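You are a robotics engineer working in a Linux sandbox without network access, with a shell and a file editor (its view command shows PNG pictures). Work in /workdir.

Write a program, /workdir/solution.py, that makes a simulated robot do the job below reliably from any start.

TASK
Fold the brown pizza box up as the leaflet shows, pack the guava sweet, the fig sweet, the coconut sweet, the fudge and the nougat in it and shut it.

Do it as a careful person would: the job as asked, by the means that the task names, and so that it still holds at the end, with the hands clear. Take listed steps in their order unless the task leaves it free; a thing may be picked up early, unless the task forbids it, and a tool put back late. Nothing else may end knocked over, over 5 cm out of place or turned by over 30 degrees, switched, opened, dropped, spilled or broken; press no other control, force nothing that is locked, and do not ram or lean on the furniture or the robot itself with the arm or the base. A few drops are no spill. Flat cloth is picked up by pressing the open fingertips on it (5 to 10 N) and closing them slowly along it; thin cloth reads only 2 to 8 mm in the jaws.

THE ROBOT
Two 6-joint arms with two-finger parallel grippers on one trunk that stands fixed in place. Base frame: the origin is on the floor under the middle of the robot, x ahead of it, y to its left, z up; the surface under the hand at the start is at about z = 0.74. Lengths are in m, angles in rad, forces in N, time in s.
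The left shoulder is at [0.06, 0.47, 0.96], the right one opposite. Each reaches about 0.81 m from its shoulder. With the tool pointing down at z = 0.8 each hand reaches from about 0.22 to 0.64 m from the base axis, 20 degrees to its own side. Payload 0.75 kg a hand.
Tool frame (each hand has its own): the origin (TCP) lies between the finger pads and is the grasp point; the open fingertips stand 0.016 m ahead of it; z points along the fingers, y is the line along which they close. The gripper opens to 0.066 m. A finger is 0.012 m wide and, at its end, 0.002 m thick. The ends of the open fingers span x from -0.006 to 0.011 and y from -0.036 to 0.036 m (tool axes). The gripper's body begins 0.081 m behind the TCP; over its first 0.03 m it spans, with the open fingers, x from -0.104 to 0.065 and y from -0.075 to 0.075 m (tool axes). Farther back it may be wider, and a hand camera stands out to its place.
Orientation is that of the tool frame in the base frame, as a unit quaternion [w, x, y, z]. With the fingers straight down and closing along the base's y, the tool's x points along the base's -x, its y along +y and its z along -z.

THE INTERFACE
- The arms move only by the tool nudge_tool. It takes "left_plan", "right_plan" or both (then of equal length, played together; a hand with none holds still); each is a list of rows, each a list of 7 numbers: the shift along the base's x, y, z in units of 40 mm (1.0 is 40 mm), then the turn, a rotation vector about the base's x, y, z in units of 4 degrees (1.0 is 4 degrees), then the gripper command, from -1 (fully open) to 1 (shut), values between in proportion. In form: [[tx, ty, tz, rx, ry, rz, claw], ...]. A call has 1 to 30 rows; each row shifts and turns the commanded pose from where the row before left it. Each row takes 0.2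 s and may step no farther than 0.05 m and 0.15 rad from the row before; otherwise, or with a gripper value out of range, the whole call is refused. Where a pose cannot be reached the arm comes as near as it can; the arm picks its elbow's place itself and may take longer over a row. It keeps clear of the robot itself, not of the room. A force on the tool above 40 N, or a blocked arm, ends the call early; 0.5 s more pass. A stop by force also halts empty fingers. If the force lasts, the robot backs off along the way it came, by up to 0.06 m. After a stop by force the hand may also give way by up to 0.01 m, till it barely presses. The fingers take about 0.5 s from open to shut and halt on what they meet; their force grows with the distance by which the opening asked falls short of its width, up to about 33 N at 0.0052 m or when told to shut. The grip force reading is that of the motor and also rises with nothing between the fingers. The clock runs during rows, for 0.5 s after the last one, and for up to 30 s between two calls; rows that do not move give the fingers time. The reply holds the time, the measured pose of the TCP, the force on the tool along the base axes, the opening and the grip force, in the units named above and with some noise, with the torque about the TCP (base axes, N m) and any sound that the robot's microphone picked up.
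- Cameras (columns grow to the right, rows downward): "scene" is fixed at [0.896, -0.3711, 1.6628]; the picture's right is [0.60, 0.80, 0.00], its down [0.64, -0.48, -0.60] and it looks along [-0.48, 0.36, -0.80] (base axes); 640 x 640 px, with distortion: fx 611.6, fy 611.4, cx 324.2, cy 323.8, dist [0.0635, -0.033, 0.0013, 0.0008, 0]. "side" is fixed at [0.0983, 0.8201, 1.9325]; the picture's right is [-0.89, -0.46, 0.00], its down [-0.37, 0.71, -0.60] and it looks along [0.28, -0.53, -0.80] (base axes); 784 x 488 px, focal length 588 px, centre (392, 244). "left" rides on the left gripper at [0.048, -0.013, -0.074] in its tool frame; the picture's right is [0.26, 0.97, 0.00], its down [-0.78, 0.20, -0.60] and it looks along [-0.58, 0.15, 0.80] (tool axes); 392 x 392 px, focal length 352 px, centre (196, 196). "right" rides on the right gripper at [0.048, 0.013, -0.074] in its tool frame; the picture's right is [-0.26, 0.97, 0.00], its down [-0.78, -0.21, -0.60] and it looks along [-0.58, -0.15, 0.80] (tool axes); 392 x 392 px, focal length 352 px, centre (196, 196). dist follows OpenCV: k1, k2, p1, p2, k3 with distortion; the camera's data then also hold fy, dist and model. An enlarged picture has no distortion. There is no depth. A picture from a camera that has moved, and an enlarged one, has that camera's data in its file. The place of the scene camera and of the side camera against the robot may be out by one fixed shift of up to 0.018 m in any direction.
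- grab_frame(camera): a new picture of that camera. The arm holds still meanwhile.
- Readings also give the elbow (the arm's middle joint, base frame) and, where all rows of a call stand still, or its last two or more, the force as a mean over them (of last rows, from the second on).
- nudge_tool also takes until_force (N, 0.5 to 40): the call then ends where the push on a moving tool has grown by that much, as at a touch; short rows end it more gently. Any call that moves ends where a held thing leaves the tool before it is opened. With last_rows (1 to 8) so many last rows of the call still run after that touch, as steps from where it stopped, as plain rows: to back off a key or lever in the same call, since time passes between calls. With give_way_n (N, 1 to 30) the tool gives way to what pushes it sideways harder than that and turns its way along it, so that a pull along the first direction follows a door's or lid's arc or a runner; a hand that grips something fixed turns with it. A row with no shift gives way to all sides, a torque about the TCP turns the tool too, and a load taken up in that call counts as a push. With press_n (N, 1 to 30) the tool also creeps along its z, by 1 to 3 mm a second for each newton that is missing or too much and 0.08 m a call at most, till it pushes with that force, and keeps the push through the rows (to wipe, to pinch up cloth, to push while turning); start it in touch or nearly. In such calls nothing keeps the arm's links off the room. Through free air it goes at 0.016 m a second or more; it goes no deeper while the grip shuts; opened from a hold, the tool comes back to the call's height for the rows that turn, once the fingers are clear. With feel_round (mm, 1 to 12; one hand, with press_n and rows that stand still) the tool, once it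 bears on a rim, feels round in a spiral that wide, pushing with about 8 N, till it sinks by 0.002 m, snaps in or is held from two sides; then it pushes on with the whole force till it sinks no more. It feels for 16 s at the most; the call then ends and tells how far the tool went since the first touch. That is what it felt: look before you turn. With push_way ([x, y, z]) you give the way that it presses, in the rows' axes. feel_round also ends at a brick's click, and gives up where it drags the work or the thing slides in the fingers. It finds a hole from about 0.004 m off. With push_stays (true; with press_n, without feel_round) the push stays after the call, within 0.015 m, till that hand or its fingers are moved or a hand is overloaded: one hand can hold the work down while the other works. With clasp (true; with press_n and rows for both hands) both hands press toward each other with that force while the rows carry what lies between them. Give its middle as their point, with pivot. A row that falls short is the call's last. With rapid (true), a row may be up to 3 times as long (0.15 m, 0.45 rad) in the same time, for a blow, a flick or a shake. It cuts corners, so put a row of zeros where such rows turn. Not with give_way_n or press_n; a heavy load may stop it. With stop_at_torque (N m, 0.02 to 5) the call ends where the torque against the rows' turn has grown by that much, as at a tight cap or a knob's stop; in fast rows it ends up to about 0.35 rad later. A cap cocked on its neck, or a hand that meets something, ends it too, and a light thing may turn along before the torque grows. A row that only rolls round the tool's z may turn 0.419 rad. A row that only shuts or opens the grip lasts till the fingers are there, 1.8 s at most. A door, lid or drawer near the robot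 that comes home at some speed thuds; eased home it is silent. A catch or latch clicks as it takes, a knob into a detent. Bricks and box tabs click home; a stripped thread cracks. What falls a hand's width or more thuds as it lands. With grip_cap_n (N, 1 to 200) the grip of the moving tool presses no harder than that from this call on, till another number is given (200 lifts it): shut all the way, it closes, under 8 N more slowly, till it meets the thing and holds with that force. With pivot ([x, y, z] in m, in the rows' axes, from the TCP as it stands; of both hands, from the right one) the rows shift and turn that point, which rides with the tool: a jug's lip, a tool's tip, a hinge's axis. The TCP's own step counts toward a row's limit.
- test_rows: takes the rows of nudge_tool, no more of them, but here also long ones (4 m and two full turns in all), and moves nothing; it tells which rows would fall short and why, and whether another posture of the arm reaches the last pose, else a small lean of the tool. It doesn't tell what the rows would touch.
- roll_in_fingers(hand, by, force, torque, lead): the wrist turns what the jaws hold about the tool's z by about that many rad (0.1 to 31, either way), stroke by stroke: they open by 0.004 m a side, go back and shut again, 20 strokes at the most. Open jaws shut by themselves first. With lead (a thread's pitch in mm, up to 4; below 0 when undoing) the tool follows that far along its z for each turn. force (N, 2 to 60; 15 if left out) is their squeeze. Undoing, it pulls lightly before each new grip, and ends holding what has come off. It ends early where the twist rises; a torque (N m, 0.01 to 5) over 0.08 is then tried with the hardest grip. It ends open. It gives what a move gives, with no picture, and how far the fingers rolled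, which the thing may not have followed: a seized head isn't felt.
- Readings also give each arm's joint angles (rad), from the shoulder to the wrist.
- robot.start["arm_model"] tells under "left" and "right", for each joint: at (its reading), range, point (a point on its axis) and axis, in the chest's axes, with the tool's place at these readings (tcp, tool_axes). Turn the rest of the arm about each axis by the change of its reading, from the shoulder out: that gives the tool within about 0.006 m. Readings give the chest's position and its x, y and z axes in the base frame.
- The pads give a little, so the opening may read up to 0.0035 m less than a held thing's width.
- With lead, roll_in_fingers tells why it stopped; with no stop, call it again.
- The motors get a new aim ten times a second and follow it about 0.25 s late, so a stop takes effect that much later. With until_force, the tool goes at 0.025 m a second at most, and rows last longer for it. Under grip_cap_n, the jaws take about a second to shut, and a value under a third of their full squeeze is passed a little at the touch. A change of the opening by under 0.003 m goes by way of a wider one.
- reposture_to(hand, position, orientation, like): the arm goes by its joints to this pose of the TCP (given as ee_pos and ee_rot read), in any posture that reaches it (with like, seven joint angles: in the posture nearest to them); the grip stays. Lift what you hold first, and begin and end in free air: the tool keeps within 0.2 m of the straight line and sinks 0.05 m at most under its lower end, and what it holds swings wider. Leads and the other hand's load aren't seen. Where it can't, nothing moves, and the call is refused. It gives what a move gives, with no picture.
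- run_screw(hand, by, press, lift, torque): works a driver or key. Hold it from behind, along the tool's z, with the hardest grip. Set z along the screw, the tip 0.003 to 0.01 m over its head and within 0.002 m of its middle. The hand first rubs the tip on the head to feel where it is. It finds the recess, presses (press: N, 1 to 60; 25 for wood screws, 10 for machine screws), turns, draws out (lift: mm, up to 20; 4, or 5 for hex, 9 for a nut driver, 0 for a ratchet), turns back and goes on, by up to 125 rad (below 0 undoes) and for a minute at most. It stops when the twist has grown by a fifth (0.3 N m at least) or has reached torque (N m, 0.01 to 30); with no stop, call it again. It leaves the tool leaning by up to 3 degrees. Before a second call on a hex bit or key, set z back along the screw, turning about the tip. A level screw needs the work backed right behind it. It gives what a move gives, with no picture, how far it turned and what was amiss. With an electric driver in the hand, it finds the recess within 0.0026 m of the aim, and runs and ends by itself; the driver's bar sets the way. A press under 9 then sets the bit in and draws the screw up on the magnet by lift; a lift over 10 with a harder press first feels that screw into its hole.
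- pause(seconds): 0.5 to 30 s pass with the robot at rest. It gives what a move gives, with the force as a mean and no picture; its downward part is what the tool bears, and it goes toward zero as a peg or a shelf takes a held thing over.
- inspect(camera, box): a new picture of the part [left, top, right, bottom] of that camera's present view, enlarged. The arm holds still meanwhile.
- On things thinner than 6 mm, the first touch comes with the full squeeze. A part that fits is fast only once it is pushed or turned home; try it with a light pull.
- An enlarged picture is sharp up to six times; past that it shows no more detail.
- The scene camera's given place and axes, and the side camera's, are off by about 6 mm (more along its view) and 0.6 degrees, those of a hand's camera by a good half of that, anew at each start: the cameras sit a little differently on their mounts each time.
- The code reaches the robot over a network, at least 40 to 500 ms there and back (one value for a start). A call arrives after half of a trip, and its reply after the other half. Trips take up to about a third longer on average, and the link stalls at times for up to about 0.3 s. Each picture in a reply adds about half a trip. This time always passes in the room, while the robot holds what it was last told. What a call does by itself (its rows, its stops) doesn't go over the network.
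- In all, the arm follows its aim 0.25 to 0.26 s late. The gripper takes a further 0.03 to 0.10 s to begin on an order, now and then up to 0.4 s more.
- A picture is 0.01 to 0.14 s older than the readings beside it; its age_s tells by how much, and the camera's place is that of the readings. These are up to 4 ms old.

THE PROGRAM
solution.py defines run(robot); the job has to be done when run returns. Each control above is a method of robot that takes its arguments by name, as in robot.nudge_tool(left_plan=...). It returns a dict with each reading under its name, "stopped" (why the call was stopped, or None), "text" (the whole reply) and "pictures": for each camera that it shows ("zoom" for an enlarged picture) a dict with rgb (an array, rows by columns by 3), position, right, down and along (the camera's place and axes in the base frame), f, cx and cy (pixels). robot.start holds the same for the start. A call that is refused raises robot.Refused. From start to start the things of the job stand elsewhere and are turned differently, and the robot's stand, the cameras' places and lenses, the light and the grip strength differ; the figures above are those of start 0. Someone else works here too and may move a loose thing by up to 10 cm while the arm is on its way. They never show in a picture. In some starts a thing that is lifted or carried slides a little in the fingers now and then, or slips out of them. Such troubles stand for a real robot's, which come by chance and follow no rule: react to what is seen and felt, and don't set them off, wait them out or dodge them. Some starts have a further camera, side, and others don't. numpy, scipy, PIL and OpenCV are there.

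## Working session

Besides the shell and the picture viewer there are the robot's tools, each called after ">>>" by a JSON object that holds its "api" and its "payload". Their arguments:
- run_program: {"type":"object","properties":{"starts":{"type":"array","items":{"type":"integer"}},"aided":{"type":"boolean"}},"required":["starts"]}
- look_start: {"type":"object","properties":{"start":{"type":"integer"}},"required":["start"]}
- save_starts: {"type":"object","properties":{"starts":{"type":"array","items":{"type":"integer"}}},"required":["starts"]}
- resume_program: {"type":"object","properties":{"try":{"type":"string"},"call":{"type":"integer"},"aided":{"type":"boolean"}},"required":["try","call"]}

Start 0 reads:
time: 0.0
left_ee_pos: [0.4361, 0.3402, 1.0315]
left_ee_rot: [-0.005, 0.0, 1.0, 0.003]
left_ft_force: [-0.3, 0.6, 0.7]
left_ft_torque: [-0.02, -0.02, 0.02]
left_finger_gap: 0.066
left_finger_force: 0.0
left_joint angles: [0.332, 0.14, 0.0, 1.489, -0.002, 1.525, 0.332]
left_elbow: [0.1549, 0.4371, 1.249]
right_ee_pos: [0.3457, -0.0753, 1.0046]
right_ee_rot: [-0.004, -0.002, 1.0, -0.005]
right_ft_force: [-0.8, 0.3, 0.4]
right_ft_torque: [-0.02, 0.01, -0.01]
right_finger_gap: 0.066
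right_finger_force: 0.0
right_joint angles: [0.942, 0.475, 0.0, 1.08, 0.003, 1.6, 0.939]
right_elbow: [0.172, -0.3159, 1.1999]
chest position: [-0.0001, 0.0001, 0.96]
chest axes: [[1.0, 0.0, 0.0], [0.0, 1.0, 0.0], [0.0, 0.0, 1.0]]
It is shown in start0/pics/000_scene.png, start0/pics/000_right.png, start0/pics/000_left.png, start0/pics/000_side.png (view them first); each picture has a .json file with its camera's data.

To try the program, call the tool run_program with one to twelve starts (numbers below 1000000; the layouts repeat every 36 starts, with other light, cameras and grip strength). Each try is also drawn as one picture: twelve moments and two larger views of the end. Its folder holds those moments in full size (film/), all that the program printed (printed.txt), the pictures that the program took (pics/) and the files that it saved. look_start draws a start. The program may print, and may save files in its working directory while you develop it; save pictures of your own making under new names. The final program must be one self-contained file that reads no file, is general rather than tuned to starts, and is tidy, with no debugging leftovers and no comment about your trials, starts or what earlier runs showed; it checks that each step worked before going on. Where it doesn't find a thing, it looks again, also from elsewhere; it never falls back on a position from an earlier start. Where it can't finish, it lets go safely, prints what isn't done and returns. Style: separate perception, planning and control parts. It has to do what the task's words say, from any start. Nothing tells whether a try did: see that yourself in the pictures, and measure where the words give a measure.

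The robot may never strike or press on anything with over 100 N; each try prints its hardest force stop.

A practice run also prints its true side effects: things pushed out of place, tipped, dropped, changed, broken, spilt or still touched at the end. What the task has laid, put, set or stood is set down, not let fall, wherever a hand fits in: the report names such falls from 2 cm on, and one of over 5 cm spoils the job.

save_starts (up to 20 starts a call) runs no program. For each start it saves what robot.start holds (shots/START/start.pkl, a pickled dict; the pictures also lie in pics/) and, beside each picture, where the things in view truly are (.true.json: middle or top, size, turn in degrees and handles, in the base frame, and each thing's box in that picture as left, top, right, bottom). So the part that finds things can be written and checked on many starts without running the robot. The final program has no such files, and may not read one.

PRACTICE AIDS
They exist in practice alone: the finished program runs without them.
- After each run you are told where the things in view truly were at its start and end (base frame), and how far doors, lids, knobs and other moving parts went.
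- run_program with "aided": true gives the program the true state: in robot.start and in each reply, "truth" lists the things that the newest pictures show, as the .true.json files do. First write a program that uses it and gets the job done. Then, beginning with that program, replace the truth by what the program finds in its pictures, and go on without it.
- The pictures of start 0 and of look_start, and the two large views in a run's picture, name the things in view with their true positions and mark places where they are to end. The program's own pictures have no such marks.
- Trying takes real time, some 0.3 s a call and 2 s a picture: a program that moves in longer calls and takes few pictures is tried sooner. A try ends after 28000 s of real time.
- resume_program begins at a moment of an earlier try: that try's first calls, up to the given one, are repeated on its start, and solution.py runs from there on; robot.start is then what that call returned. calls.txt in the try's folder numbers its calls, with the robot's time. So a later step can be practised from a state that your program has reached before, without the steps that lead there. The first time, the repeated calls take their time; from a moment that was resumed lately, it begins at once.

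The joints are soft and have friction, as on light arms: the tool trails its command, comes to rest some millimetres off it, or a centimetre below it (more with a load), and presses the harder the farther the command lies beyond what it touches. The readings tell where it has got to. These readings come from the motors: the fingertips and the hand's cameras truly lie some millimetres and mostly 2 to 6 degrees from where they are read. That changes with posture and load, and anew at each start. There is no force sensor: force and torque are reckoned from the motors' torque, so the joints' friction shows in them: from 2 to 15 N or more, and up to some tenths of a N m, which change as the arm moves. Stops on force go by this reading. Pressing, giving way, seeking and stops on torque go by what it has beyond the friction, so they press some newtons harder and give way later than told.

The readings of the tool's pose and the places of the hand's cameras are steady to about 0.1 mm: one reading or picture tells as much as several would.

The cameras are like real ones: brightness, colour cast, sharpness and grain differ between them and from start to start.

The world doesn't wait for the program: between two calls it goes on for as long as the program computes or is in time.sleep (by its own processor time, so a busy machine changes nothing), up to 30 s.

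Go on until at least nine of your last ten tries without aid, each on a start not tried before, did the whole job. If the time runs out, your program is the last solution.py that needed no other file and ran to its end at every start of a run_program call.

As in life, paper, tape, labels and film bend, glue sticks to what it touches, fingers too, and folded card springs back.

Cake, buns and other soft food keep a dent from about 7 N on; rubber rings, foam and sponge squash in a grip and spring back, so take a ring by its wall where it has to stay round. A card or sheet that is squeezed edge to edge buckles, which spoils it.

```bash
cd /workdir; ls -laR . | head -50; cat start0/pics/*.json; nproc; free -g; python3 -V
```

```text
.:
total 16
drwxr-xr-x  4 agent agent 4096 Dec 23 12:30 .
drwxr-xr-x 22 root  root  4096 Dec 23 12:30 ..
drwxr-xr-x  2 agent agent 4096 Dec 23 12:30 pics
drwxr-xr-x  3 agent agent 4096 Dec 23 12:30 start0

./pics:
total 8
drwxr-xr-x 2 agent agent 4096 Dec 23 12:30 .
drwxr-xr-x 4 agent agent 4096 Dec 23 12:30 ..

./start0:
total 12
drwxr-xr-x 3 agent agent 4096 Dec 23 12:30 .
drwxr-xr-x 4 agent agent 4096 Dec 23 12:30 ..
drwxr-xr-x 2 agent agent 4096 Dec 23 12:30 pics

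./start0/pics:
total 1560
drwxr-xr-x 2 agent agent   4096 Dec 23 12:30 .
drwxr-xr-x 3 agent agent   4096 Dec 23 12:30 ..
-rw-r--r-- 1 agent agent    194 Jan  1  1970 000_left.json
-rw-r--r-- 1 agent agent 195048 Jan  1  1970 000_left.png
-rw-r--r-- 1 agent agent    200 Jan  1  1970 000_right.json
-rw-r--r-- 1 agent agent 224001 Jan  1  1970 000_right.png
-rw-r--r-- 1 agent agent    273 Jan  1  1970 000_scene.json
-rw-r--r-- 1 agent agent 532636 Jan  1  1970 000_scene.png
-rw-r--r-- 1 agent agent    198 Jan  1  1970 000_side.json
-rw-r--r-- 1 agent agent 612111 Jan  1  1970 000_side.png
{"position": [0.389, 0.328, 1.1064], "right": [-0.2562, 0.9666, 0.0087], "down": [0.7821, 0.202, 0.5894], "along": [0.568, 0.1578, -0.8078], "f": 351.6, "cx": 196.0, "cy": 196.0, "age_s": 0.036}{"position": [0.2978, -0.0619, 1.0794], "right": [0.252, 0.9676, -0.0115], "down": [0.7824, -0.1968, 0.5909], "along": [0.5695, -0.1579, -0.8066], "f": 351.6, "cx": 196.0, "cy": 196.0, "age_s": 0.016}{"position": [0.896, -0.3711, 1.6628], "right": [0.6041, 0.7969, 0.0], "down": [0.6368, -0.4828, -0.6011], "along": [-0.479, 0.3631, -0.7992], "f": 611.6, "cx": 324.2, "cy": 323.8, "fy": 611.4, "dist": [0.0635, -0.033, 0.0013, 0.0008, 0], "model": "radial", "age_s": 0.075}{"position": [0.0983, 0.8201, 1.9325], "right": [-0.8863, -0.4631, 0.0], "down": [-0.3696, 0.7073, -0.6025], "along": [0.2791, -0.534, -0.7981], "f": 588.5, "cx": 392.0, "cy": 244.0, "age_s": 0.103}2
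               total        used        free      shared  buff/cache   available
Mem:               3           0           3           0           0           3
Swap:              0           0           0
Python 3.13.15
```

View /workdir/start0/pics/000_scene.png

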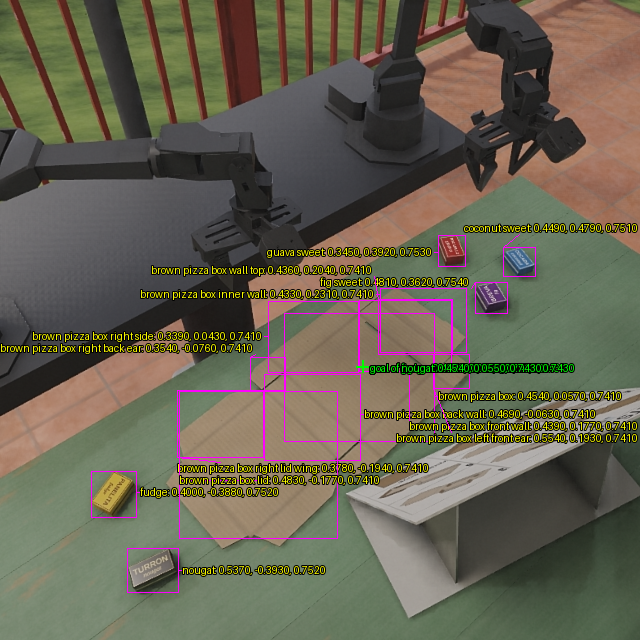

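View /workdir/start0/pics/000_side.png

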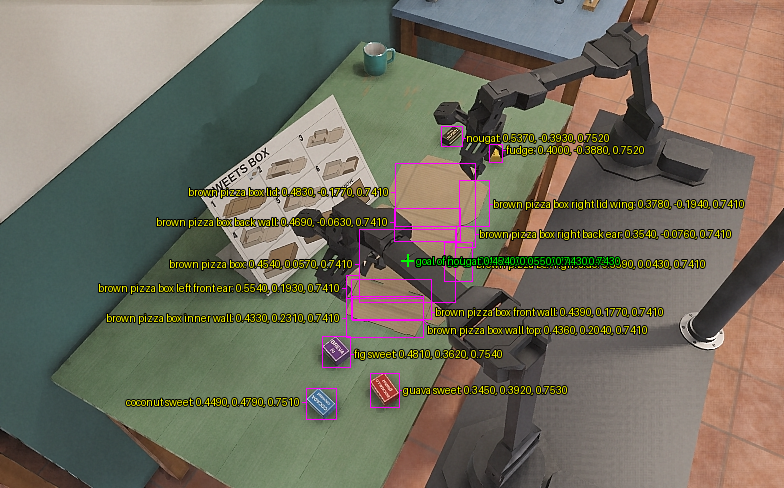

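View /workdir/start0/pics/000_left.png

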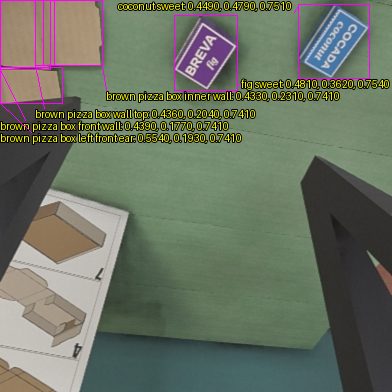

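View /workdir/start0/pics/000_right.png

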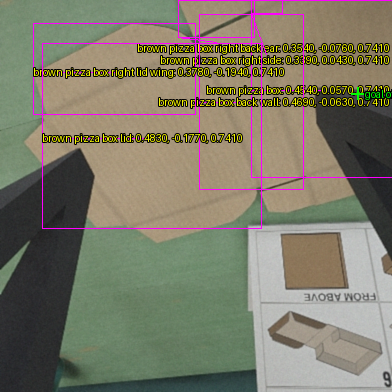

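>>> {"api": "save_starts", "payload": {"starts": [0,1,2,3,4,5,6,7,8,9,10,11,12,13,14,15,16,17,18,19]}}

```text
shots/0: start.pkl, pics/000_scene.true.json, pics/000_right.true.json, pics/000_left.true.json, pics/000_side.true.json
shots/1: start.pkl, pics/000_scene.true.json, pics/000_right.true.json, pics/000_left.true.json, pics/000_side.true.json
shots/2: start.pkl, pics/000_scene.true.json, pics/000_right.true.json, pics/000_left.true.json, pics/000_side.true.json
shots/3: start.pkl, pics/000_scene.true.json, pics/000_right.true.json, pics/000_left.true.json, pics/000_side.true.json
shots/4: start.pkl, pics/000_scene.true.json, pics/000_right.true.json, pics/000_left.true.json, pics/000_side.true.json
shots/5: start.pkl, pics/000_scene.true.json, pics/000_right.true.json, pics/000_left.true.json, pics/000_side.true.json
shots/6: start.pkl, pics/000_scene.true.json, pics/000_right.true.json, pics/000_left.true.json, pics/000_side.true.json
shots/7: start.pkl, pics/000_scene.true.json, pics/000_right.true.json, pics/000_left.true.json, pics/000_side.true.json
shots/8: start.pkl, pics/000_scene.true.json, pics/000_right.true.json, pics/000_left.true.json, pics/000_side.true.json
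shots/9: start.pkl, pics/000_scene.true.json, pics/000_right.true.json, pics/000_left.true.json, pics/000_side.true.json
shots/10: start.pkl, pics/000_scene.true.json, pics/000_right.true.json, pics/000_left.true.json, pics/000_side.true.json
shots/11: start.pkl, pics/000_scene.true.json, pics/000_right.true.json, pics/000_left.true.json, pics/000_side.true.json
shots/12: start.pkl, pics/000_scene.true.json, pics/000_right.true.json, pics/000_left.true.json, pics/000_side.true.json
shots/13: start.pkl, pics/000_scene.true.json, pics/000_right.true.json, pics/000_left.true.json, pics/000_side.true.json
shots/14: start.pkl, pics/000_scene.true.json, pics/000_right.true.json, pics/000_left.true.json, pics/000_side.true.json
shots/15: start.pkl, pics/000_scene.true.json, pics/000_right.true.json, pics/000_left.true.json, pics/000_side.true.json
shots/16: start.pkl, pics/000_scene.true.json, pics/000_right.true.json, pics/000_left.true.json, pics/000_side.true.json
shots/17: start.pkl, pics/000_scene.true.json, pics/000_right.true.json, pics/000_left.true.json, pics/000_side.true.json
shots/18: start.pkl, pics/000_scene.true.json, pics/000_right.true.json, pics/000_left.true.json, pics/000_side.true.json
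shots/19: start.pkl, pics/000_scene.true.json, pics/000_right.true.json, pics/000_left.true.json, pics/000_side.true.json
```

>>> {"api": "save_starts", "payload": {"starts": [20,21,22,23,24,25,26,27,28,29,30,31,32,33,34,35]}}

```text
shots/20: start.pkl, pics/000_scene.true.json, pics/000_right.true.json, pics/000_left.true.json, pics/000_side.true.json
shots/21: start.pkl, pics/000_scene.true.json, pics/000_right.true.json, pics/000_left.true.json, pics/000_side.true.json
shots/22: start.pkl, pics/000_scene.true.json, pics/000_right.true.json, pics/000_left.true.json, pics/000_side.true.json
shots/23: start.pkl, pics/000_scene.true.json, pics/000_right.true.json, pics/000_left.true.json, pics/000_side.true.json
shots/24: start.pkl, pics/000_scene.true.json, pics/000_right.true.json, pics/000_left.true.json, pics/000_side.true.json
shots/25: start.pkl, pics/000_scene.true.json, pics/000_right.true.json, pics/000_left.true.json, pics/000_side.true.json
shots/26: start.pkl, pics/000_scene.true.json, pics/000_right.true.json, pics/000_left.true.json, pics/000_side.true.json
shots/27: start.pkl, pics/000_scene.true.json, pics/000_right.true.json, pics/000_left.true.json, pics/000_side.true.json
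shots/28: start.pkl, pics/000_scene.true.json, pics/000_right.true.json, pics/000_left.true.json, pics/000_side.true.json
shots/29: start.pkl, pics/000_scene.true.json, pics/000_right.true.json, pics/000_left.true.json, pics/000_side.true.json
shots/30: start.pkl, pics/000_scene.true.json, pics/000_right.true.json, pics/000_left.true.json, pics/000_side.true.json
shots/31: start.pkl, pics/000_scene.true.json, pics/000_right.true.json, pics/000_left.true.json, pics/000_side.true.json
shots/32: start.pkl, pics/000_scene.true.json, pics/000_right.true.json, pics/000_left.true.json, pics/000_side.true.json
shots/33: start.pkl, pics/000_scene.true.json, pics/000_right.true.json, pics/000_left.true.json, pics/000_side.true.json
shots/34: start.pkl, pics/000_scene.true.json, pics/000_right.true.json, pics/000_left.true.json, pics/000_side.true.json
shots/35: start.pkl, pics/000_scene.true.json, pics/000_right.true.json, pics/000_left.true.json, pics/000_side.true.json
```

```bash
cd /workdir; ls -la shots/0 shots/0/pics; cat shots/0/pics/000_scene.true.json; python3 -c "
import pickle
s=pickle.load(open('shots/0/start.pkl','rb'))
for k,v in s.items():
    if k=='pictures':
        for c,p in v.items(): print(c,{a:(b.shape if a=='rgb' else b) for a,b in p.items()})
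    else: print(k,v)
"
```

```text
shots/0:
total 3240
drwxr-xr-x  3 agent agent    4096 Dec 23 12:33 .
drwxr-xr-x 38 agent agent    4096 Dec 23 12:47 ..
drwxr-xr-x  2 agent agent    4096 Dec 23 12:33 pics
-rw-r--r--  1 agent agent 3303717 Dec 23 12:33 start.pkl

shots/0/pics:
total 1564
drwxr-xr-x 2 agent agent   4096 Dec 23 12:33 .
drwxr-xr-x 3 agent agent   4096 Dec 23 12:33 ..
-rw-r--r-- 1 agent agent    194 Jan  1  1970 000_left.json
-rw-r--r-- 1 agent agent 191225 Jan  1  1970 000_left.png
-rw-r--r-- 1 agent agent   2988 Jan  1  1970 000_left.true.json
-rw-r--r-- 1 agent agent    200 Jan  1  1970 000_right.json
-rw-r--r-- 1 agent agent 226172 Jan  1  1970 000_right.png
-rw-r--r-- 1 agent agent   2999 Jan  1  1970 000_right.true.json
-rw-r--r-- 1 agent agent    273 Jan  1  1970 000_scene.json
-rw-r--r-- 1 agent agent 530211 Jan  1  1970 000_scene.png
-rw-r--r-- 1 agent agent   3272 Jan  1  1970 000_scene.true.json
-rw-r--r-- 1 agent agent    198 Jan  1  1970 000_side.json
-rw-r--r-- 1 agent agent 604105 Jan  1  1970 000_side.png
-rw-r--r-- 1 agent agent   3273 Jan  1  1970 000_side.true.json
{"time_s": 0.0, "things": [{"name": "brown pizza box", "centre": [0.454, 0.057, 0.741], "size": [0.183, 0.193, 0.003], "yaw": -173.0, "tilt": 0, "foot_top_z": [0.74, 0.743], "box": [284, 313, 434, 441]}, {"name": "guava sweet", "centre": [0.345, 0.392, 0.753], "size": [0.058, 0.038, 0.026], "yaw": -28.0, "tilt": 0, "foot_top_z": [0.74, 0.766], "box": [438, 235, 465, 266]}, {"name": "brown pizza box inside", "top": [0.454, 0.055, 0.743], "size": [0.156, 0.156], "yaw": -173.0}, {"name": "fig sweet", "centre": [0.481, 0.362, 0.754], "size": [0.05, 0.04, 0.028], "yaw": 159.0, "tilt": 0, "foot_top_z": [0.74, 0.768], "box": [475, 282, 507, 313]}, {"name": "coconut sweet", "centre": [0.449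, 0.479, 0.751], "size": [0.054, 0.036, 0.022], "yaw": -16.0, "tilt": 0, "foot_top_z": [0.74, 0.762], "box": [503, 247, 535, 276]}, {"name": "fudge", "centre": [0.4, -0.388, 0.752], "size": [0.056, 0.036, 0.024], "yaw": -64.0, "tilt": 0, "foot_top_z": [0.74, 0.764], "box": [91, 471, 136, 517]}, {"name": "nougat", "centre": [0.537, -0.393, 0.752], "size": [0.06, 0.032, 0.024], "yaw": 78.0, "tilt": 0, "foot_top_z": [0.74, 0.764], "box": [127, 548, 178, 592]}, {"name": "brown pizza box right back ear", "centre": [0.354, -0.076, 0.741], "handles": [[0.361, -0.096, 0.741]], "moves": "turns", "axis": [-0.99, -0.12, 0.0], "pivot": [0.35, -0.05, 0.741], "now": 0.0, "shut_open": [90.0, 0.0], "box": [250, 357, 285, 390]}, {"name": "brown pizza box right side", "centre": [0.339, 0.043, 0.741], "moves": "turns", "axis": [-0.12, 0.99, 0.0], "pivot": [0.363, 0.046, 0.741], "now": 0.0, "shut_open": [90.0, 0.0], "box": [268, 301, 358, 372]}, {"name": "brown pizza box back wall", "centre": [0.469, -0.063, 0.741], "moves": "turns", "axis": [-0.99, -0.12, 0.0], "pivot": [0.466, -0.039, 0.741], "now": -0.0, "shut_open": [90.0, 0.0], "box": [264, 374, 360, 460]}, {"name": "brown pizza box right lid wing", "centre": [0.378, -0.194, 0.741], "handles": [[0.366, -0.206, 0.741]], "moves": "turns", "axis": [-0.12, 0.99, 0.0], "pivot": [0.396, -0.188, 0.741], "now": 0.0, "shut_open": [90.0, 0.0], "box": [177, 390, 263, 457]}, {"name": "brown pizza box inner wall", "centre": [0.433, 0.231, 0.741], "handles": [[0.431, 0.246, 0.741]], "moves": "turns", "axis": [0.99, 0.12, 0.0], "pivot": [0.436, 0.207, 0.741], "now": 0.0, "shut_open": [90.0, 0.0], "box": [380, 288, 466, 352]}, {"name": "brown pizza box lid", "centre": [0.483, -0.177, 0.741], "moves": "turns", "axis": [-0.99, -0.12, 0.0], "pivot": [0.472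, -0.087, 0.741], "now": 0.0, "shut_open": [90.0, 0.0], "box": [179, 391, 337, 538]}, {"name": "brown pizza box wall top", "centre": [0.436, 0.204, 0.741], "moves": "turns", "axis": [0.99, 0.12, 0.0], "pivot": [0.436, 0.201, 0.741], "now": -0.0, "shut_open": [90.0, 0.0], "box": [378, 299, 452, 354]}, {"name": "brown pizza box front wall", "centre": [0.439, 0.177, 0.741], "moves": "turns", "axis": [0.99, 0.12, 0.0], "pivot": [0.442, 0.153, 0.741], "now": -0.0, "shut_open": [90.0, 0.0], "box": [359, 300, 451, 371]}, {"name": "brown pizza box left front ear", "centre": [0.554, 0.193, 0.741], "handles": [[0.541, 0.214, 0.741]], "moves": "turns", "axis": [0.99, 0.12, 0.0], "pivot": [0.558, 0.164, 0.741], "now": -0.0, "shut_open": [90.0, 0.0], "box": [433, 354, 469, 388]}]}stopped None
text time: 0.0
left_ee_pos: [0.4361, 0.3402, 1.0315]
left_ee_rot: [-0.005, 0.0, 1.0, 0.003]
left_ft_force: [-0.3, 0.6, 0.7]
left_ft_torque: [-0.02, -0.02, 0.02]
left_finger_gap: 0.066
left_finger_force: 0.0
left_joint angles: [0.332, 0.14, 0.0, 1.489, -0.002, 1.525, 0.332]
left_elbow: [0.1549, 0.4371, 1.249]
right_ee_pos: [0.3457, -0.0753, 1.0046]
right_ee_rot: [-0.004, -0.002, 1.0, -0.005]
right_ft_force: [-0.8, 0.3, 0.4]
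right_ft_torque: [-0.02, 0.01, -0.01]
right_finger_gap: 0.066
right_finger_force: 0.0
right_joint angles: [0.942, 0.475, 0.0, 1.08, 0.003, 1.6, 0.939]
right_elbow: [0.172, -0.3159, 1.1999]
chest position: [-0.0001, 0.0001, 0.96]
chest axes: [[1.0, 0.0, 0.0], [0.0, 1.0, 0.0], [0.0, 0.0, 1.0]]
time 0.0
left_ee_pos [0.4361, 0.3402, 1.0315]
left_ee_rot [-0.005, 0.0, 1.0, 0.003]
left_ft_force [-0.3, 0.6, 0.7]
left_ft_torque [-0.02, -0.02, 0.02]
left_finger_gap 0.066
left_finger_force 0.0
left_joint angles [0.332, 0.14, 0.0, 1.489, -0.002, 1.525, 0.332]
left_elbow [0.1549, 0.4371, 1.249]
right_ee_pos [0.3457, -0.0753, 1.0046]
right_ee_rot [-0.004, -0.002, 1.0, -0.005]
right_ft_force [-0.8, 0.3, 0.4]
right_ft_torque [-0.02, 0.01, -0.01]
right_finger_gap 0.066
right_finger_force 0.0
right_joint angles [0.942, 0.475, 0.0, 1.08, 0.003, 1.6, 0.939]
right_elbow [0.172, -0.3159, 1.1999]
chest position [-0.0001, 0.0001, 0.96]
chest axes [[1.0, 0.0, 0.0], [0.0, 1.0, 0.0], [0.0, 0.0, 1.0]]
scene {'position': array([ 0.896 , -0.3711,  1.6628]), 'right': array([0.6041, 0.7969, 0.    ]), 'down': array([ 0.6368, -0.4828, -0.6011]), 'along': array([-0.479 ,  0.3631, -0.7992]), 'f': 611.6, 'cx': 324.2, 'cy': 323.8, 'fy': 611.4, 'dist': array([ 0.0635, -0.033 ,  0.0013,  0.0008,  0.    ]), 'model': 'radial', 'age_s': 0.075, 'rgb': (640, 640, 3)}
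right {'position': array([ 0.2978, -0.0619,  1.0794]), 'right': array([ 0.252 ,  0.9676, -0.0115]), 'down': array([ 0.7824, -0.1968,  0.5909]), 'along': array([ 0.5695, -0.1579, -0.8066]), 'f': 351.6, 'cx': 196.0, 'cy': 196.0, 'age_s': 0.016, 'rgb': (392, 392, 3)}
left {'position': array([0.389 , 0.328 , 1.1064]), 'right': array([-0.2562,  0.9666,  0.0087]), 'down': array([0.7821, 0.202 , 0.5894]), 'along': array([ 0.568 ,  0.1578, -0.8078]), 'f': 351.6, 'cx': 196.0, 'cy': 196.0, 'age_s': 0.036, 'rgb': (392, 392, 3)}
side {'position': array([0.0983, 0.8201, 1.9325]), 'right': array([-0.8863, -0.4631,  0.    ]), 'down': array([-0.3696,  0.7073, -0.6025]), 'along': array([ 0.2791, -0.534 , -0.7981]), 'f': 588.5, 'cx': 392.0, 'cy': 244.0, 'age_s': 0.103, 'rgb': (488, 784, 3)}
arm_model {'left': {'at': [0.33249, 0.1405, 0.0, 1.48929, -0.0014, 1.52472, 0.33144], 'range': [[-3.05433, 3.05433], [-1.81514, 1.22173], [0.0, 0.0], [0.03491, 3.10669], [-3.05433, 3.05433], [-1.8326, 2.19911], [-3.05433, 3.05433]], 'point': [[0.06, 0.47, -0.048], [0.06, 0.47, 0.0], [0.06, 0.47, 0.0], [0.1554, 0.437, 0.2887], [0.3442, 0.3719, 0.2769], [0.4385, 0.3393, 0.271], [0.4373, 0.3399, 0.1663]], 'axis': [[0.0, 0.0, -1.0], [0.3264, 0.9452, 0.0], [0.0, 0.0, 0.0], [0.3264, 0.9452, 0.0], [-0.9436, 0.3258, 0.0589], [0.3265, 0.9452, 0.0015], [0.0118, -0.0056, 0.9999]], 'slides': [False, False, False, False, False, False, False], 'tcp': [0.4362, 0.3404, 0.0713], 'tool_axes': [[-0.9999, 0.0004, 0.011], [0.0004, 1.0, 0.0056], [-0.011, 0.0056, -0.9999]]}, 'right': {'at': [0.943, 0.47456, 0.0, 1.08053, 0.00262, 1.60064, 0.93916], 'range': [[-3.05433, 3.05433], [-1.81514, 1.22173], [0.0, 0.0], [0.03491, 3.10669], [-3.05433, 3.05433], [-1.8326, 2.19911], [-3.05433, 3.05433]], 'point': [[0.06, -0.47, -0.0481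], [0.06, -0.47, 0.0], [0.06, -0.47, 0.0], [0.1716, -0.3162, 0.2396], [0.2891, -0.1544, 0.2428], [0.3478, -0.0734, 0.2444], [0.3467, -0.0745, 0.1397]], 'axis': [[0.0, 0.0, 1.0], [-0.8093, 0.5874, 0.0], [0.0, 0.0, 0.0], [-0.8093, 0.5874, 0.0], [0.5873, 0.8092, 0.0158], [-0.8093, 0.5873, 0.0026], [-0.0103, -0.0098, -0.9999]], 'slides': [False, False, False, False, False, False, False], 'tcp': [0.3458, -0.0754, 0.0447], 'tool_axes': [[-1.0, -0.0031, 0.0096], [-0.0031, 0.9999, -0.0097], [-0.0095, -0.0098, -0.9999]]}}
```

```bash
cd /workdir; mkdir -p v; python3 -c "
import pickle, numpy as np, cv2
from PIL import Image
ims=[]
for i in range(36):
    s=pickle.load(open(f'shots/{i}/start.pkl','rb'))
    ims.append(s['pictures']['scene']['rgb'])
    print(i, list(s['pictures'].keys()), s['pictures']['scene']['position'], s['pictures']['scene']['f'], s['pictures']['scene']['rgb'].shape, s['left_ee_pos'], s['right_ee_pos'], s['chest position'])
for k in range(4):
    g=np.vstack([np.hstack([cv2.resize(ims[k*9+r*3+c],(560,560),interpolation=cv2.INTER_AREA) for c in range(3)]) for r in range(3)])
    Image.fromarray(g).save(f'v/grid{k}.png')
"
```

```text
0 ['scene', 'right', 'left', 'side'] [ 0.896  -0.3711  1.6628] 611.6 (640, 640, 3) [0.4361, 0.3402, 1.0315] [0.3457, -0.0753, 1.0046] [-0.0001, 0.0001, 0.96]
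1 ['scene', 'right', 'left', 'side'] [ 0.7624 -0.6301  1.5434] 556.5 (640, 640, 3) [0.3754, 0.1846, 0.997] [0.3933, -0.1409, 0.974] [-0.0001, -0.0, 0.96]
2 ['scene', 'right', 'left', 'side'] [ 0.6687 -0.6827  1.6083] 557.9 (640, 640, 3) [0.3166, 0.1588, 1.0715] [0.3383, -0.1048, 1.0371] [0.0001, 0.0001, 0.96]
3 ['scene', 'right', 'left', 'side'] [0.7877 0.507  1.6193] 547.6 (640, 640, 3) [0.3917, 0.3424, 1.0748] [0.3472, -0.0698, 0.9891] [-0.0001, -0.0, 0.9601]
4 ['scene', 'right', 'left', 'side'] [0.0601 1.133  1.5411] 855.1 (640, 640, 3) [0.3502, 0.2729, 1.0779] [0.2869, -0.0389, 1.0372] [0.0001, -0.0, 0.9601]
5 ['scene', 'right', 'left', 'side'] [-0.0076  0.5069  1.6143] 579.5 (640, 640, 3) [0.3426, 0.2398, 1.0472] [0.3527, -0.0241, 0.9982] [-0.0001, -0.0001, 0.9598]
6 ['scene', 'right', 'left', 'side'] [ 0.7264 -0.5347  1.4589] 587.0 (640, 640, 3) [0.3419, 0.3404, 0.9892] [0.3511, -0.0449, 0.9666] [-0.0002, 0.0001, 0.9599]
7 ['scene', 'right', 'left', 'side'] [ 0.6409 -1.1905  2.0488] 855.1 (640, 640, 3) [0.4001, 0.3173, 1.0374] [0.3466, -0.0713, 0.9928] [-0.0, -0.0001, 0.9601]
8 ['scene', 'right', 'left', 'side'] [-0.3742 -0.6189  2.3064] 855.1 (640, 640, 3) [0.4452, 0.3994, 1.0346] [0.2884, -0.0294, 1.0585] [0.0001, 0.0001, 0.9602]
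9 ['scene', 'right', 'left', 'side'] [ 0.2633 -0.5447  1.6705] 497.2 (640, 640, 3) [0.3644, 0.2044, 1.0107] [0.2854, -0.0504, 1.0411] [0.0001, 0.0001, 0.96]
10 ['scene', 'right', 'left', 'side'] [ 0.1774 -1.0844  2.0496] 855.1 (640, 640, 3) [0.4238, 0.3195, 0.994] [0.353, -0.0273, 0.984] [0.0002, 0.0001, 0.9602]
11 ['scene', 'right', 'left', 'side'] [ 0.1139 -0.8897  1.4604] 733.9 (640, 640, 3) [0.377, 0.181, 1.011] [0.3066, -0.1769, 1.0672] [-0.0, 0.0, 0.96]
12 ['scene', 'right', 'left', 'side'] [ 0.239  -0.7794  1.507 ] 528.7 (640, 640, 3) [0.3691, 0.1972, 1.0048] [0.3184, -0.1548, 1.0677] [-0.0, 0.0001, 0.96]
13 ['scene', 'right', 'left', 'side'] [ 0.6017 -0.65    1.5616] 534.5 (640, 640, 3) [0.3609, 0.2119, 1.057] [0.337, -0.1074, 0.989] [0.0001, 0.0001, 0.96]
14 ['scene', 'right', 'left', 'side'] [ 0.223  -0.8327  1.413 ] 587.1 (640, 640, 3) [0.3651, 0.204, 1.0348] [0.339, -0.1014, 0.9859] [-0.0001, -0.0001, 0.9599]
15 ['scene', 'right', 'left', 'side'] [-0.0365  0.7805  1.8203] 819.0 (640, 640, 3) [0.3095, 0.1721, 1.0663] [0.2777, -0.0843, 1.059] [0.0001, -0.0, 0.9598]
16 ['scene', 'right', 'left', 'side'] [ 0.0642 -0.8594  1.346 ] 693.9 (640, 640, 3) [0.3218, 0.1493, 1.0566] [0.3951, -0.2153, 0.984] [0.0, -0.0001, 0.9598]
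17 ['scene', 'right', 'left', 'side'] [0.3288 0.6452 1.6606] 545.2 (640, 640, 3) [0.3613, 0.2118, 1.0226] [0.333, -0.12, 1.0078] [0.0, 0.0001, 0.96]
18 ['scene', 'right', 'left', 'side'] [ 0.1339 -0.757   1.4642] 668.3 (640, 640, 3) [0.3542, 0.2232, 1.0755] [0.3428, -0.0888, 1.0168] [-0.0001, 0.0001, 0.96]
19 ['scene', 'right', 'left', 'side'] [0.3819 0.769  1.4215] 581.3 (640, 640, 3) [0.319, 0.1553, 1.0551] [0.3799, -0.175, 0.9937] [0.0002, 0.0002, 0.96]
20 ['scene', 'right', 'left', 'side'] [-0.2196  0.3027  1.4003] 489.5 (640, 640, 3) [0.3234, 0.1451, 1.055] [0.3309, -0.1269, 1.0358] [-0.0, 0.0001, 0.9599]
21 ['scene', 'right', 'left', 'side'] [0.8053 0.4954 1.5123] 588.1 (640, 640, 3) [0.3171, 0.1586, 1.054] [0.3748, -0.1849, 1.0132] [-0.0, -0.0001, 0.96]
22 ['scene', 'right', 'left', 'side'] [-0.3236  0.8482  1.631 ] 650.0 (640, 640, 3) [0.374, 0.1872, 0.9931] [0.2774, -0.0843, 1.048] [-0.0001, 0.0001, 0.9601]
23 ['scene', 'right', 'left', 'side'] [ 0.6816 -0.6458  1.6107] 529.1 (640, 640, 3) [0.322, 0.1476, 1.0274] [0.3248, -0.1393, 1.0069] [0.0, 0.0001, 0.9599]
24 ['scene', 'right', 'left', 'side'] [ 0.5931 -0.8503  1.8442] 753.6 (640, 640, 3) [0.4652, 0.2975, 0.994] [0.34, -0.0988, 0.9856] [0.0001, 0.0001, 0.96]
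25 ['scene', 'right', 'left', 'side'] [ 0.7319 -0.3668  1.542 ] 561.6 (640, 640, 3) [0.376, 0.4241, 1.0566] [0.2866, 0.0363, 0.9438] [-0.0001, -0.0001, 0.96]
26 ['scene', 'right', 'left', 'side'] [0.1477 1.0614 1.5207] 855.1 (640, 640, 3) [0.3798, 0.1758, 1.0005] [0.326, -0.1392, 1.0282] [0.0, 0.0001, 0.96]
27 ['scene', 'right', 'left', 'side'] [0.0884 0.7186 1.7161] 485.5 (640, 640, 3) [0.2838, 0.7537, 0.9588] [0.394, -0.138, 0.9673] [-0.0001, 0.0001, 0.9601]
28 ['scene', 'right', 'left', 'side'] [ 0.3045 -0.4931  1.6328] 616.1 (640, 640, 3) [0.3556, 0.2209, 1.0417] [0.3496, -0.0542, 1.0195] [-0.0001, -0.0001, 0.96]
29 ['scene', 'right', 'left', 'side'] [0.8611 1.0209 2.056 ] 855.1 (640, 640, 3) [0.3182, 0.1562, 1.0354] [0.3795, -0.1754, 0.9753] [0.0001, 0.0001, 0.96]
30 ['scene', 'right', 'left', 'side'] [0.1073 0.7641 1.3856] 775.2 (640, 640, 3) [0.3731, 0.1891, 1.0017] [0.328, -0.133, 1.022] [-0.0, -0.0, 0.9601]
31 ['scene', 'right', 'left', 'side'] [ 0.1657 -1.122   1.5377] 855.1 (640, 640, 3) [0.4461, 0.2692, 0.9675] [0.3404, -0.097, 1.0111] [0.0001, 0.0001, 0.9599]
32 ['scene', 'right', 'left', 'side'] [ 0.3025 -0.883   1.8577] 803.8 (640, 640, 3) [0.357, 0.2191, 1.0439] [0.279, -0.0793, 1.0382] [-0.0002, 0.0001, 0.9602]
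33 ['scene', 'right', 'left', 'side'] [-0.3189 -0.3152  1.3645] 513.9 (640, 640, 3) [0.374, 0.2716, 0.9869] [0.2901, -0.0097, 1.0427] [-0.0002, 0.0001, 0.9599]
34 ['scene', 'right', 'left', 'side'] [0.1809 0.5972 1.6995] 539.3 (640, 640, 3) [0.3104, 0.3497, 1.0319] [0.3529, -0.0213, 0.9793] [-0.0001, 0.0001, 0.96]
35 ['scene', 'right', 'left', 'side'] [0.4142 1.1515 1.6935] 855.1 (640, 640, 3) [0.3467, 0.234, 0.9768] [0.282, -0.0665, 0.9462] [-0.0, -0.0002, 0.9599]
```

View /workdir/v/grid0.png

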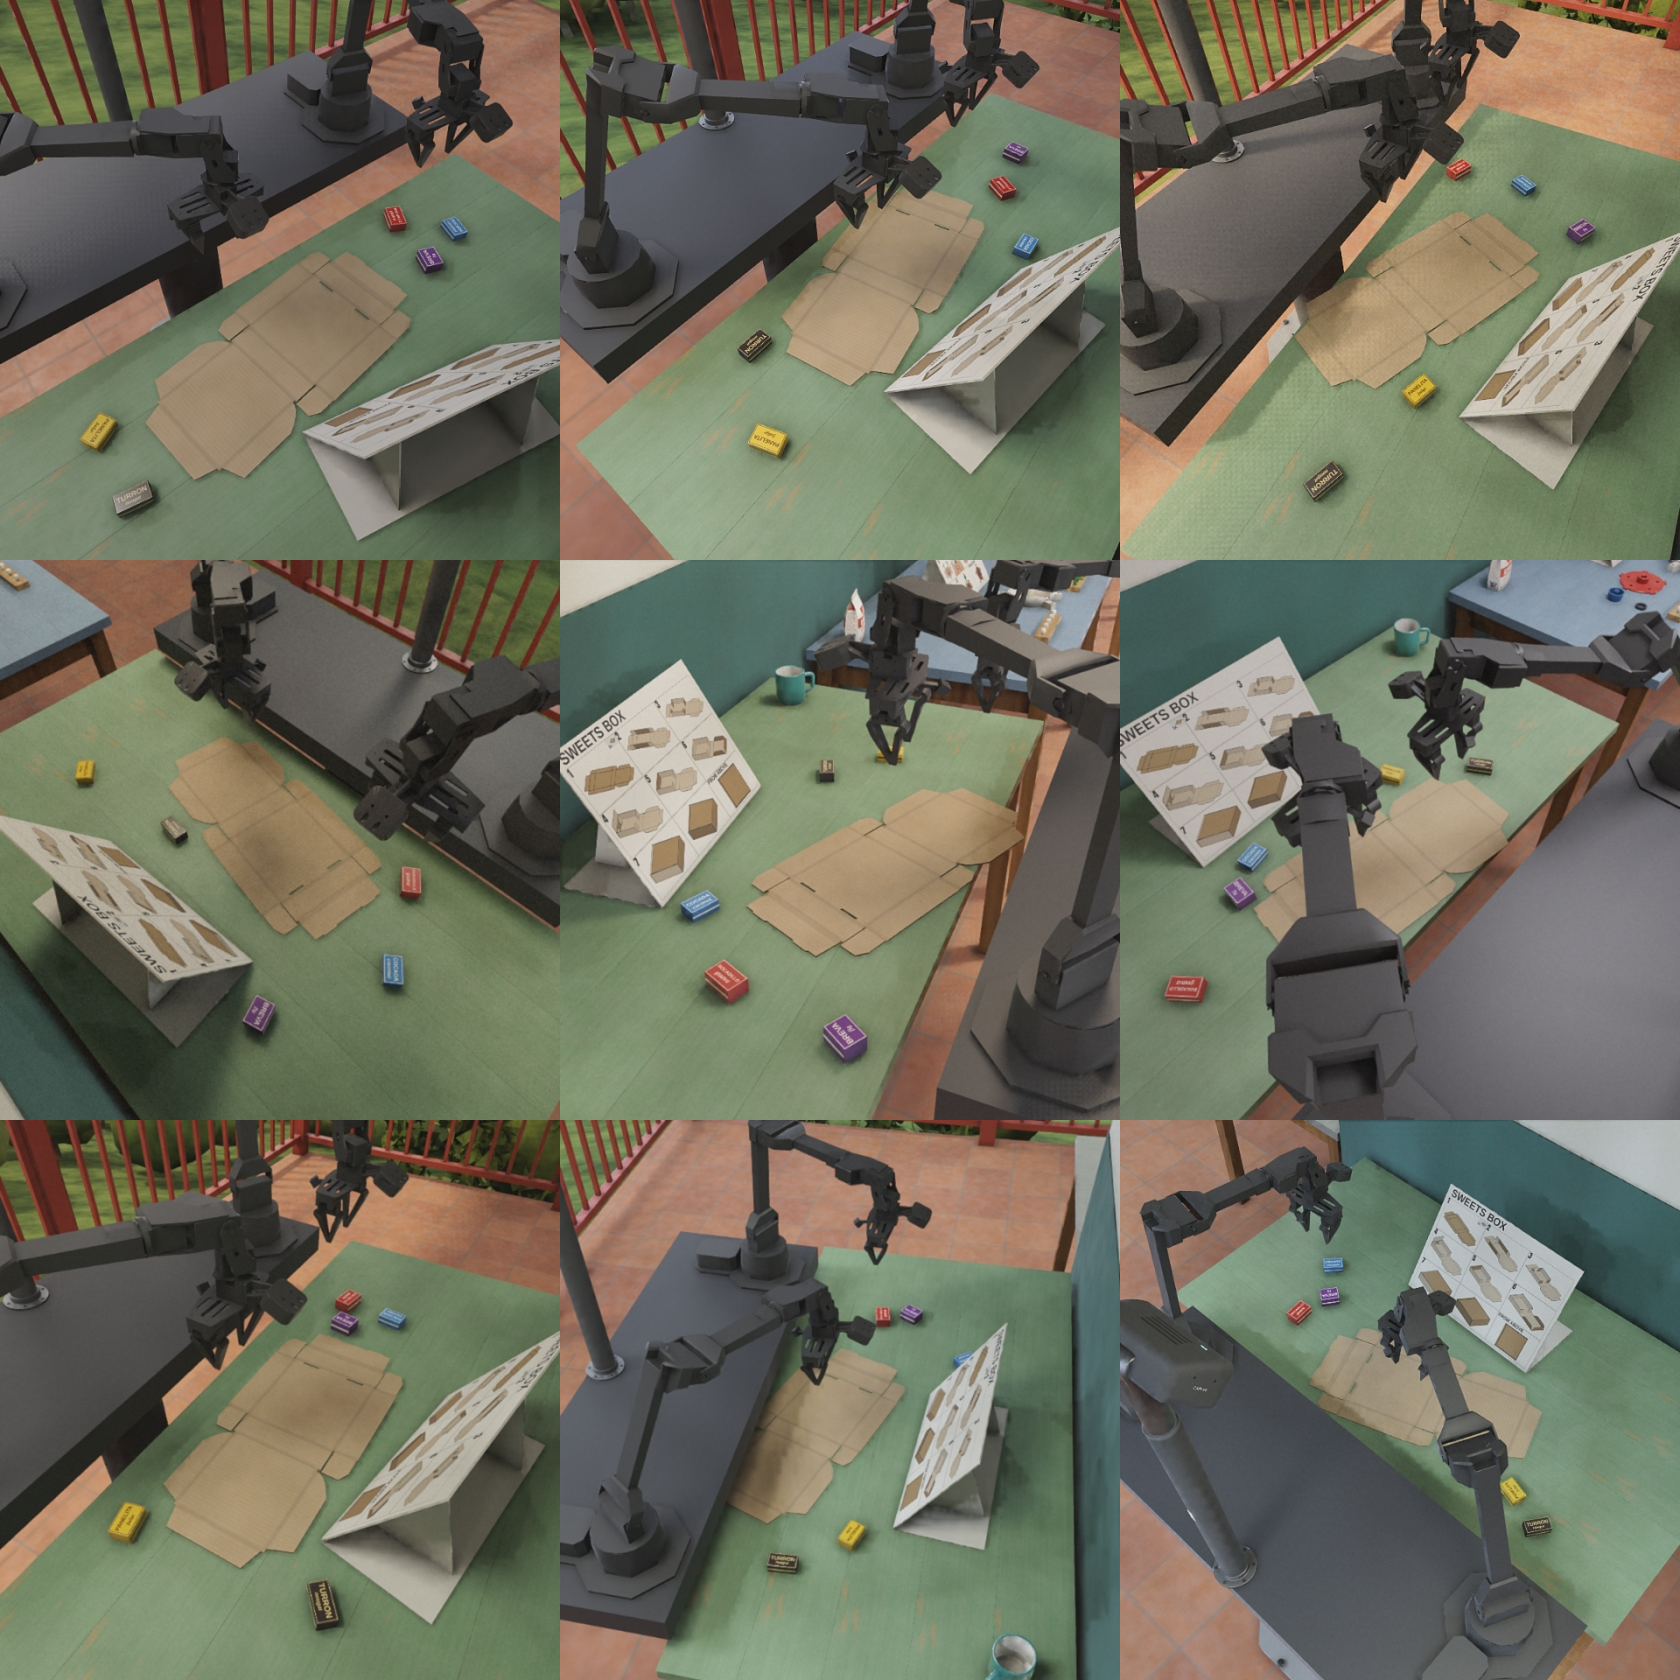

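```bash
cd /workdir; python3 -c "
import json,glob
names=set()
for i in range(36):
    T={}
    for f in glob.glob(f'shots/{i}/pics/*.true.json'):
        for t in json.load(open(f))['things']: T[t['name']]=t
    names|=set(T)
    b=T['brown pizza box']
    print(i,b['centre'],b['size'],b['yaw'],' | '.join(f\"{n[:3]} {T[n]['centre'][0]:.2f},{T[n]['centre'][1]:.2f}\" for n in ['guava sweet','fig sweet','coconut sweet','fudge','nougat']))
    if i in (0,1,2,7): print('    ',[T[n]['size'] for n in ['guava sweet','fig sweet','coconut sweet','fudge','nougat']])
print(names)
"
cat > solution.py <<'EOF'
import numpy as np
def run(robot):
    print(robot.start['pictures'].keys())
    r = robot.inspect(camera='scene', box=[90,20,360,290])
    print(r['text'])
    r = robot.inspect(camera='side', box=[0,0,784,488])
EOF
```

```text
0 [0.454, 0.057, 0.741] [0.183, 0.193, 0.003] -173.0 gua 0.34,0.39 | fig 0.48,0.36 | coc 0.45,0.48 | fud 0.40,-0.39 | nou 0.54,-0.39
     [[0.058, 0.038, 0.026], [0.05, 0.04, 0.028], [0.054, 0.036, 0.022], [0.056, 0.036, 0.024], [0.06, 0.032, 0.024]]
1 [0.373, 0.025, 0.741] [0.183, 0.193, 0.003] -171.0 gua 0.45,0.32 | fig 0.41,0.46 | coc 0.59,0.18 | fud 0.46,-0.49 | nou 0.31,-0.38
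     [[0.058, 0.038, 0.026], [0.05, 0.04, 0.028], [0.054, 0.036, 0.022], [0.056, 0.036, 0.024], [0.06, 0.032, 0.024]]
2 [0.423, -0.003, 0.741] [0.183, 0.193, 0.003] 157.0 gua 0.29,0.32 | fig 0.64,0.25 | coc 0.47,0.34 | fud 0.50,-0.30 | nou 0.43,-0.52
     [[0.058, 0.038, 0.026], [0.05, 0.04, 0.028], [0.054, 0.036, 0.022], [0.056, 0.036, 0.024], [0.06, 0.032, 0.024]]
3 [0.384, 0.113, 0.741] [0.183, 0.193, 0.003] 171.0 gua 0.28,0.35 | fig 0.67,0.32 | coc 0.45,0.44 | fud 0.57,-0.38 | nou 0.53,-0.10
4 [0.436, 0.158, 0.741] [0.183, 0.193, 0.003] 157.0 gua 0.53,0.48 | fig 0.33,0.51 | coc 0.66,0.34 | fud 0.54,-0.28 | nou 0.65,-0.15
5 [0.42, 0.145, 0.741] [0.183, 0.193, 0.003] 171.0 gua 0.49,0.51 | fig 0.57,0.33 | coc 0.63,0.25 | fud 0.57,-0.12 | nou 0.43,-0.28
6 [0.416, 0.12, 0.741] [0.183, 0.193, 0.003] -180.0 gua 0.34,0.45 | fig 0.37,0.36 | coc 0.46,0.44 | fud 0.29,-0.28 | nou 0.62,-0.24
7 [0.327, 0.07, 0.741] [0.183, 0.193, 0.003] 161.0 gua 0.40,0.42 | fig 0.48,0.45 | coc 0.64,0.29 | fud 0.46,-0.30 | nou 0.33,-0.39
     [[0.058, 0.038, 0.026], [0.05, 0.04, 0.028], [0.054, 0.036, 0.022], [0.056, 0.036, 0.024], [0.06, 0.032, 0.024]]
8 [0.387, 0.104, 0.741] [0.183, 0.193, 0.003] -161.0 gua 0.38,0.44 | fig 0.48,0.42 | coc 0.56,0.50 | fud 0.35,-0.30 | nou 0.32,-0.40
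9 [0.433, 0.09, 0.741] [0.183, 0.193, 0.003] 175.0 gua 0.38,0.39 | fig 0.54,0.34 | coc 0.48,0.50 | fud 0.36,-0.46 | nou 0.74,-0.28
10 [0.342, 0.151, 0.741] [0.183, 0.193, 0.003] -176.0 gua 0.42,0.48 | fig 0.58,0.31 | coc 0.56,0.22 | fud 0.28,-0.28 | nou 0.42,-0.27
11 [0.344, -0.083, 0.741] [0.183, 0.193, 0.003] 168.0 gua 0.31,0.26 | fig 0.23,0.23 | coc 0.43,0.24 | fud 0.53,-0.19 | nou 0.57,-0.50
12 [0.461, -0.008, 0.741] [0.183, 0.193, 0.003] -177.0 gua 0.67,0.33 | fig 0.47,0.33 | coc 0.39,0.31 | fud 0.60,-0.50 | nou 0.71,-0.44
13 [0.332, 0.065, 0.741] [0.183, 0.193, 0.003] 145.0 gua 0.51,0.28 | fig 0.40,0.38 | coc 0.56,0.45 | fud 0.56,-0.35 | nou 0.48,-0.44
14 [0.485, 0.048, 0.741] [0.183, 0.193, 0.003] 155.0 gua 0.33,0.27 | fig 0.46,0.31 | coc 0.35,0.42 | fud 0.68,-0.41 | nou 0.39,-0.43
15 [0.387, 0.046, 0.741] [0.183, 0.193, 0.003] -158.0 gua 0.25,0.31 | fig 0.55,0.32 | coc 0.43,0.36 | fud 0.36,-0.34 | nou 0.28,-0.26
16 [0.353, 0.018, 0.741] [0.183, 0.193, 0.003] -175.0 gua 0.44,0.33 | fig 0.28,0.29 | coc 0.57,0.12 | fud 0.41,-0.53 | nou 0.37,-0.44
17 [0.432, 0.068, 0.741] [0.183, 0.193, 0.003] -179.0 gua 0.32,0.34 | fig 0.67,0.28 | coc 0.44,0.44 | fud 0.42,-0.49 | nou 0.56,-0.38
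18 [0.437, 0.065, 0.741] [0.183, 0.193, 0.003] 148.0 gua 0.41,0.32 | fig 0.61,0.30 | coc 0.42,0.44 | fud 0.53,-0.40 | nou 0.44,-0.48
19 [0.358, -0.045, 0.741] [0.183, 0.193, 0.003] 152.0 gua 0.39,0.23 | fig 0.35,0.33 | coc 0.47,0.35 | fud 0.35,-0.43 | nou 0.60,-0.32
20 [0.489, 0.009, 0.741] [0.183, 0.193, 0.003] 172.0 gua 0.34,0.31 | fig 0.61,0.24 | coc 0.57,0.35 | fud 0.60,-0.37 | nou 0.49,-0.43
21 [0.378, 0.045, 0.741] [0.183, 0.193, 0.003] 177.0 gua 0.40,0.32 | fig 0.64,0.31 | coc 0.60,0.22 | fud 0.33,-0.49 | nou 0.58,-0.48
22 [0.456, -0.03, 0.741] [0.183, 0.193, 0.003] -1.0 gua 0.46,0.42 | fig 0.55,0.40 | coc 0.67,0.39 | fud 0.47,-0.30 | nou 0.33,-0.40
23 [0.427, 0.081, 0.741] [0.183, 0.193, 0.003] -169.0 gua 0.28,0.31 | fig 0.65,0.21 | coc 0.31,0.41 | fud 0.56,-0.38 | nou 0.40,-0.46
24 [0.428, 0.067, 0.741] [0.183, 0.193, 0.003] 156.0 gua 0.35,0.29 | fig 0.64,0.28 | coc 0.52,0.38 | fud 0.31,-0.41 | nou 0.51,-0.44
25 [0.332, 0.155, 0.741] [0.183, 0.193, 0.003] 168.0 gua 0.28,0.56 | fig 0.47,0.47 | coc 0.23,0.46 | fud 0.45,-0.26 | nou 0.29,-0.29
26 [0.435, 0.028, 0.741] [0.183, 0.193, 0.003] 169.0 gua 0.33,0.40 | fig 0.69,0.25 | coc 0.37,0.28 | fud 0.33,-0.45 | nou 0.63,-0.40
27 [0.424, 0.071, 0.741] [0.183, 0.193, 0.003] -168.0 gua 0.40,0.41 | fig 0.56,0.35 | coc 0.68,0.35 | fud 0.47,-0.37 | nou 0.66,-0.33
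28 [0.397, 0.042, 0.741] [0.183, 0.193, 0.003] 165.0 gua 0.33,0.34 | fig 0.34,0.43 | coc 0.58,0.30 | fud 0.62,-0.16 | nou 0.44,-0.32
29 [0.364, 0.017, 0.741] [0.183, 0.193, 0.003] 174.0 gua 0.21,0.20 | fig 0.33,0.36 | coc 0.42,0.28 | fud 0.42,-0.45 | nou 0.32,-0.45
30 [0.34, 0.019, 0.741] [0.183, 0.193, 0.003] -178.0 gua 0.31,0.35 | fig 0.33,0.45 | coc 0.55,0.31 | fud 0.35,-0.46 | nou 0.45,-0.38
31 [0.431, 0.05, 0.741] [0.183, 0.193, 0.003] -175.0 gua 0.31,0.29 | fig 0.28,0.40 | coc 0.48,0.41 | fud 0.31,-0.44 | nou 0.51,-0.45
32 [0.324, 0.102, 0.741] [0.183, 0.193, 0.003] -163.0 gua 0.43,0.35 | fig 0.52,0.46 | coc 0.37,0.45 | fud 0.33,-0.45 | nou 0.51,-0.40
33 [0.367, 0.092, 0.741] [0.183, 0.193, 0.003] 176.0 gua 0.30,0.39 | fig 0.55,0.43 | coc 0.41,0.41 | fud 0.29,-0.35 | nou 0.52,-0.28
34 [0.448, 0.169, 0.741] [0.183, 0.193, 0.003] 162.0 gua 0.28,0.39 | fig 0.40,0.56 | coc 0.52,0.46 | fud 0.33,-0.24 | nou 0.54,-0.36
35 [0.37, 0.09, 0.741] [0.183, 0.193, 0.003] -167.0 gua 0.33,0.39 | fig 0.39,0.47 | coc 0.52,0.26 | fud 0.31,-0.38 | nou 0.57,-0.41
{'brown pizza box left front ear', 'brown pizza box right back ear', 'guava sweet', 'coconut sweet', 'leaflet', 'brown pizza box wall top', 'brown pizza box left side', 'brown pizza box left lid wing', 'brown pizza box', 'brown pizza box inside', 'brown pizza box back wall', 'fudge', 'brown pizza box right side', 'brown pizza box right lid wing', 'brown pizza box inner wall', 'fig sweet', 'brown pizza box lid flap', 'nougat', 'brown pizza box lid', 'brown pizza box right front ear', 'brown pizza box front wall', 'brown pizza box left back ear'}
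```

```bash
cd /workdir; python3 -c "
import pickle, numpy as np, cv2
from PIL import Image
ims=[]
for i in range(36):
    s=pickle.load(open(f'shots/{i}/start.pkl','rb'))
    ims.append(cv2.resize(s['pictures']['scene']['rgb'],(300,300),interpolation=cv2.INTER_AREA))
g=np.vstack([np.hstack(ims[r*6:r*6+6]) for r in range(6)])
Image.fromarray(g).save('v/gridall.png')
"
```

```text
(no output)
```

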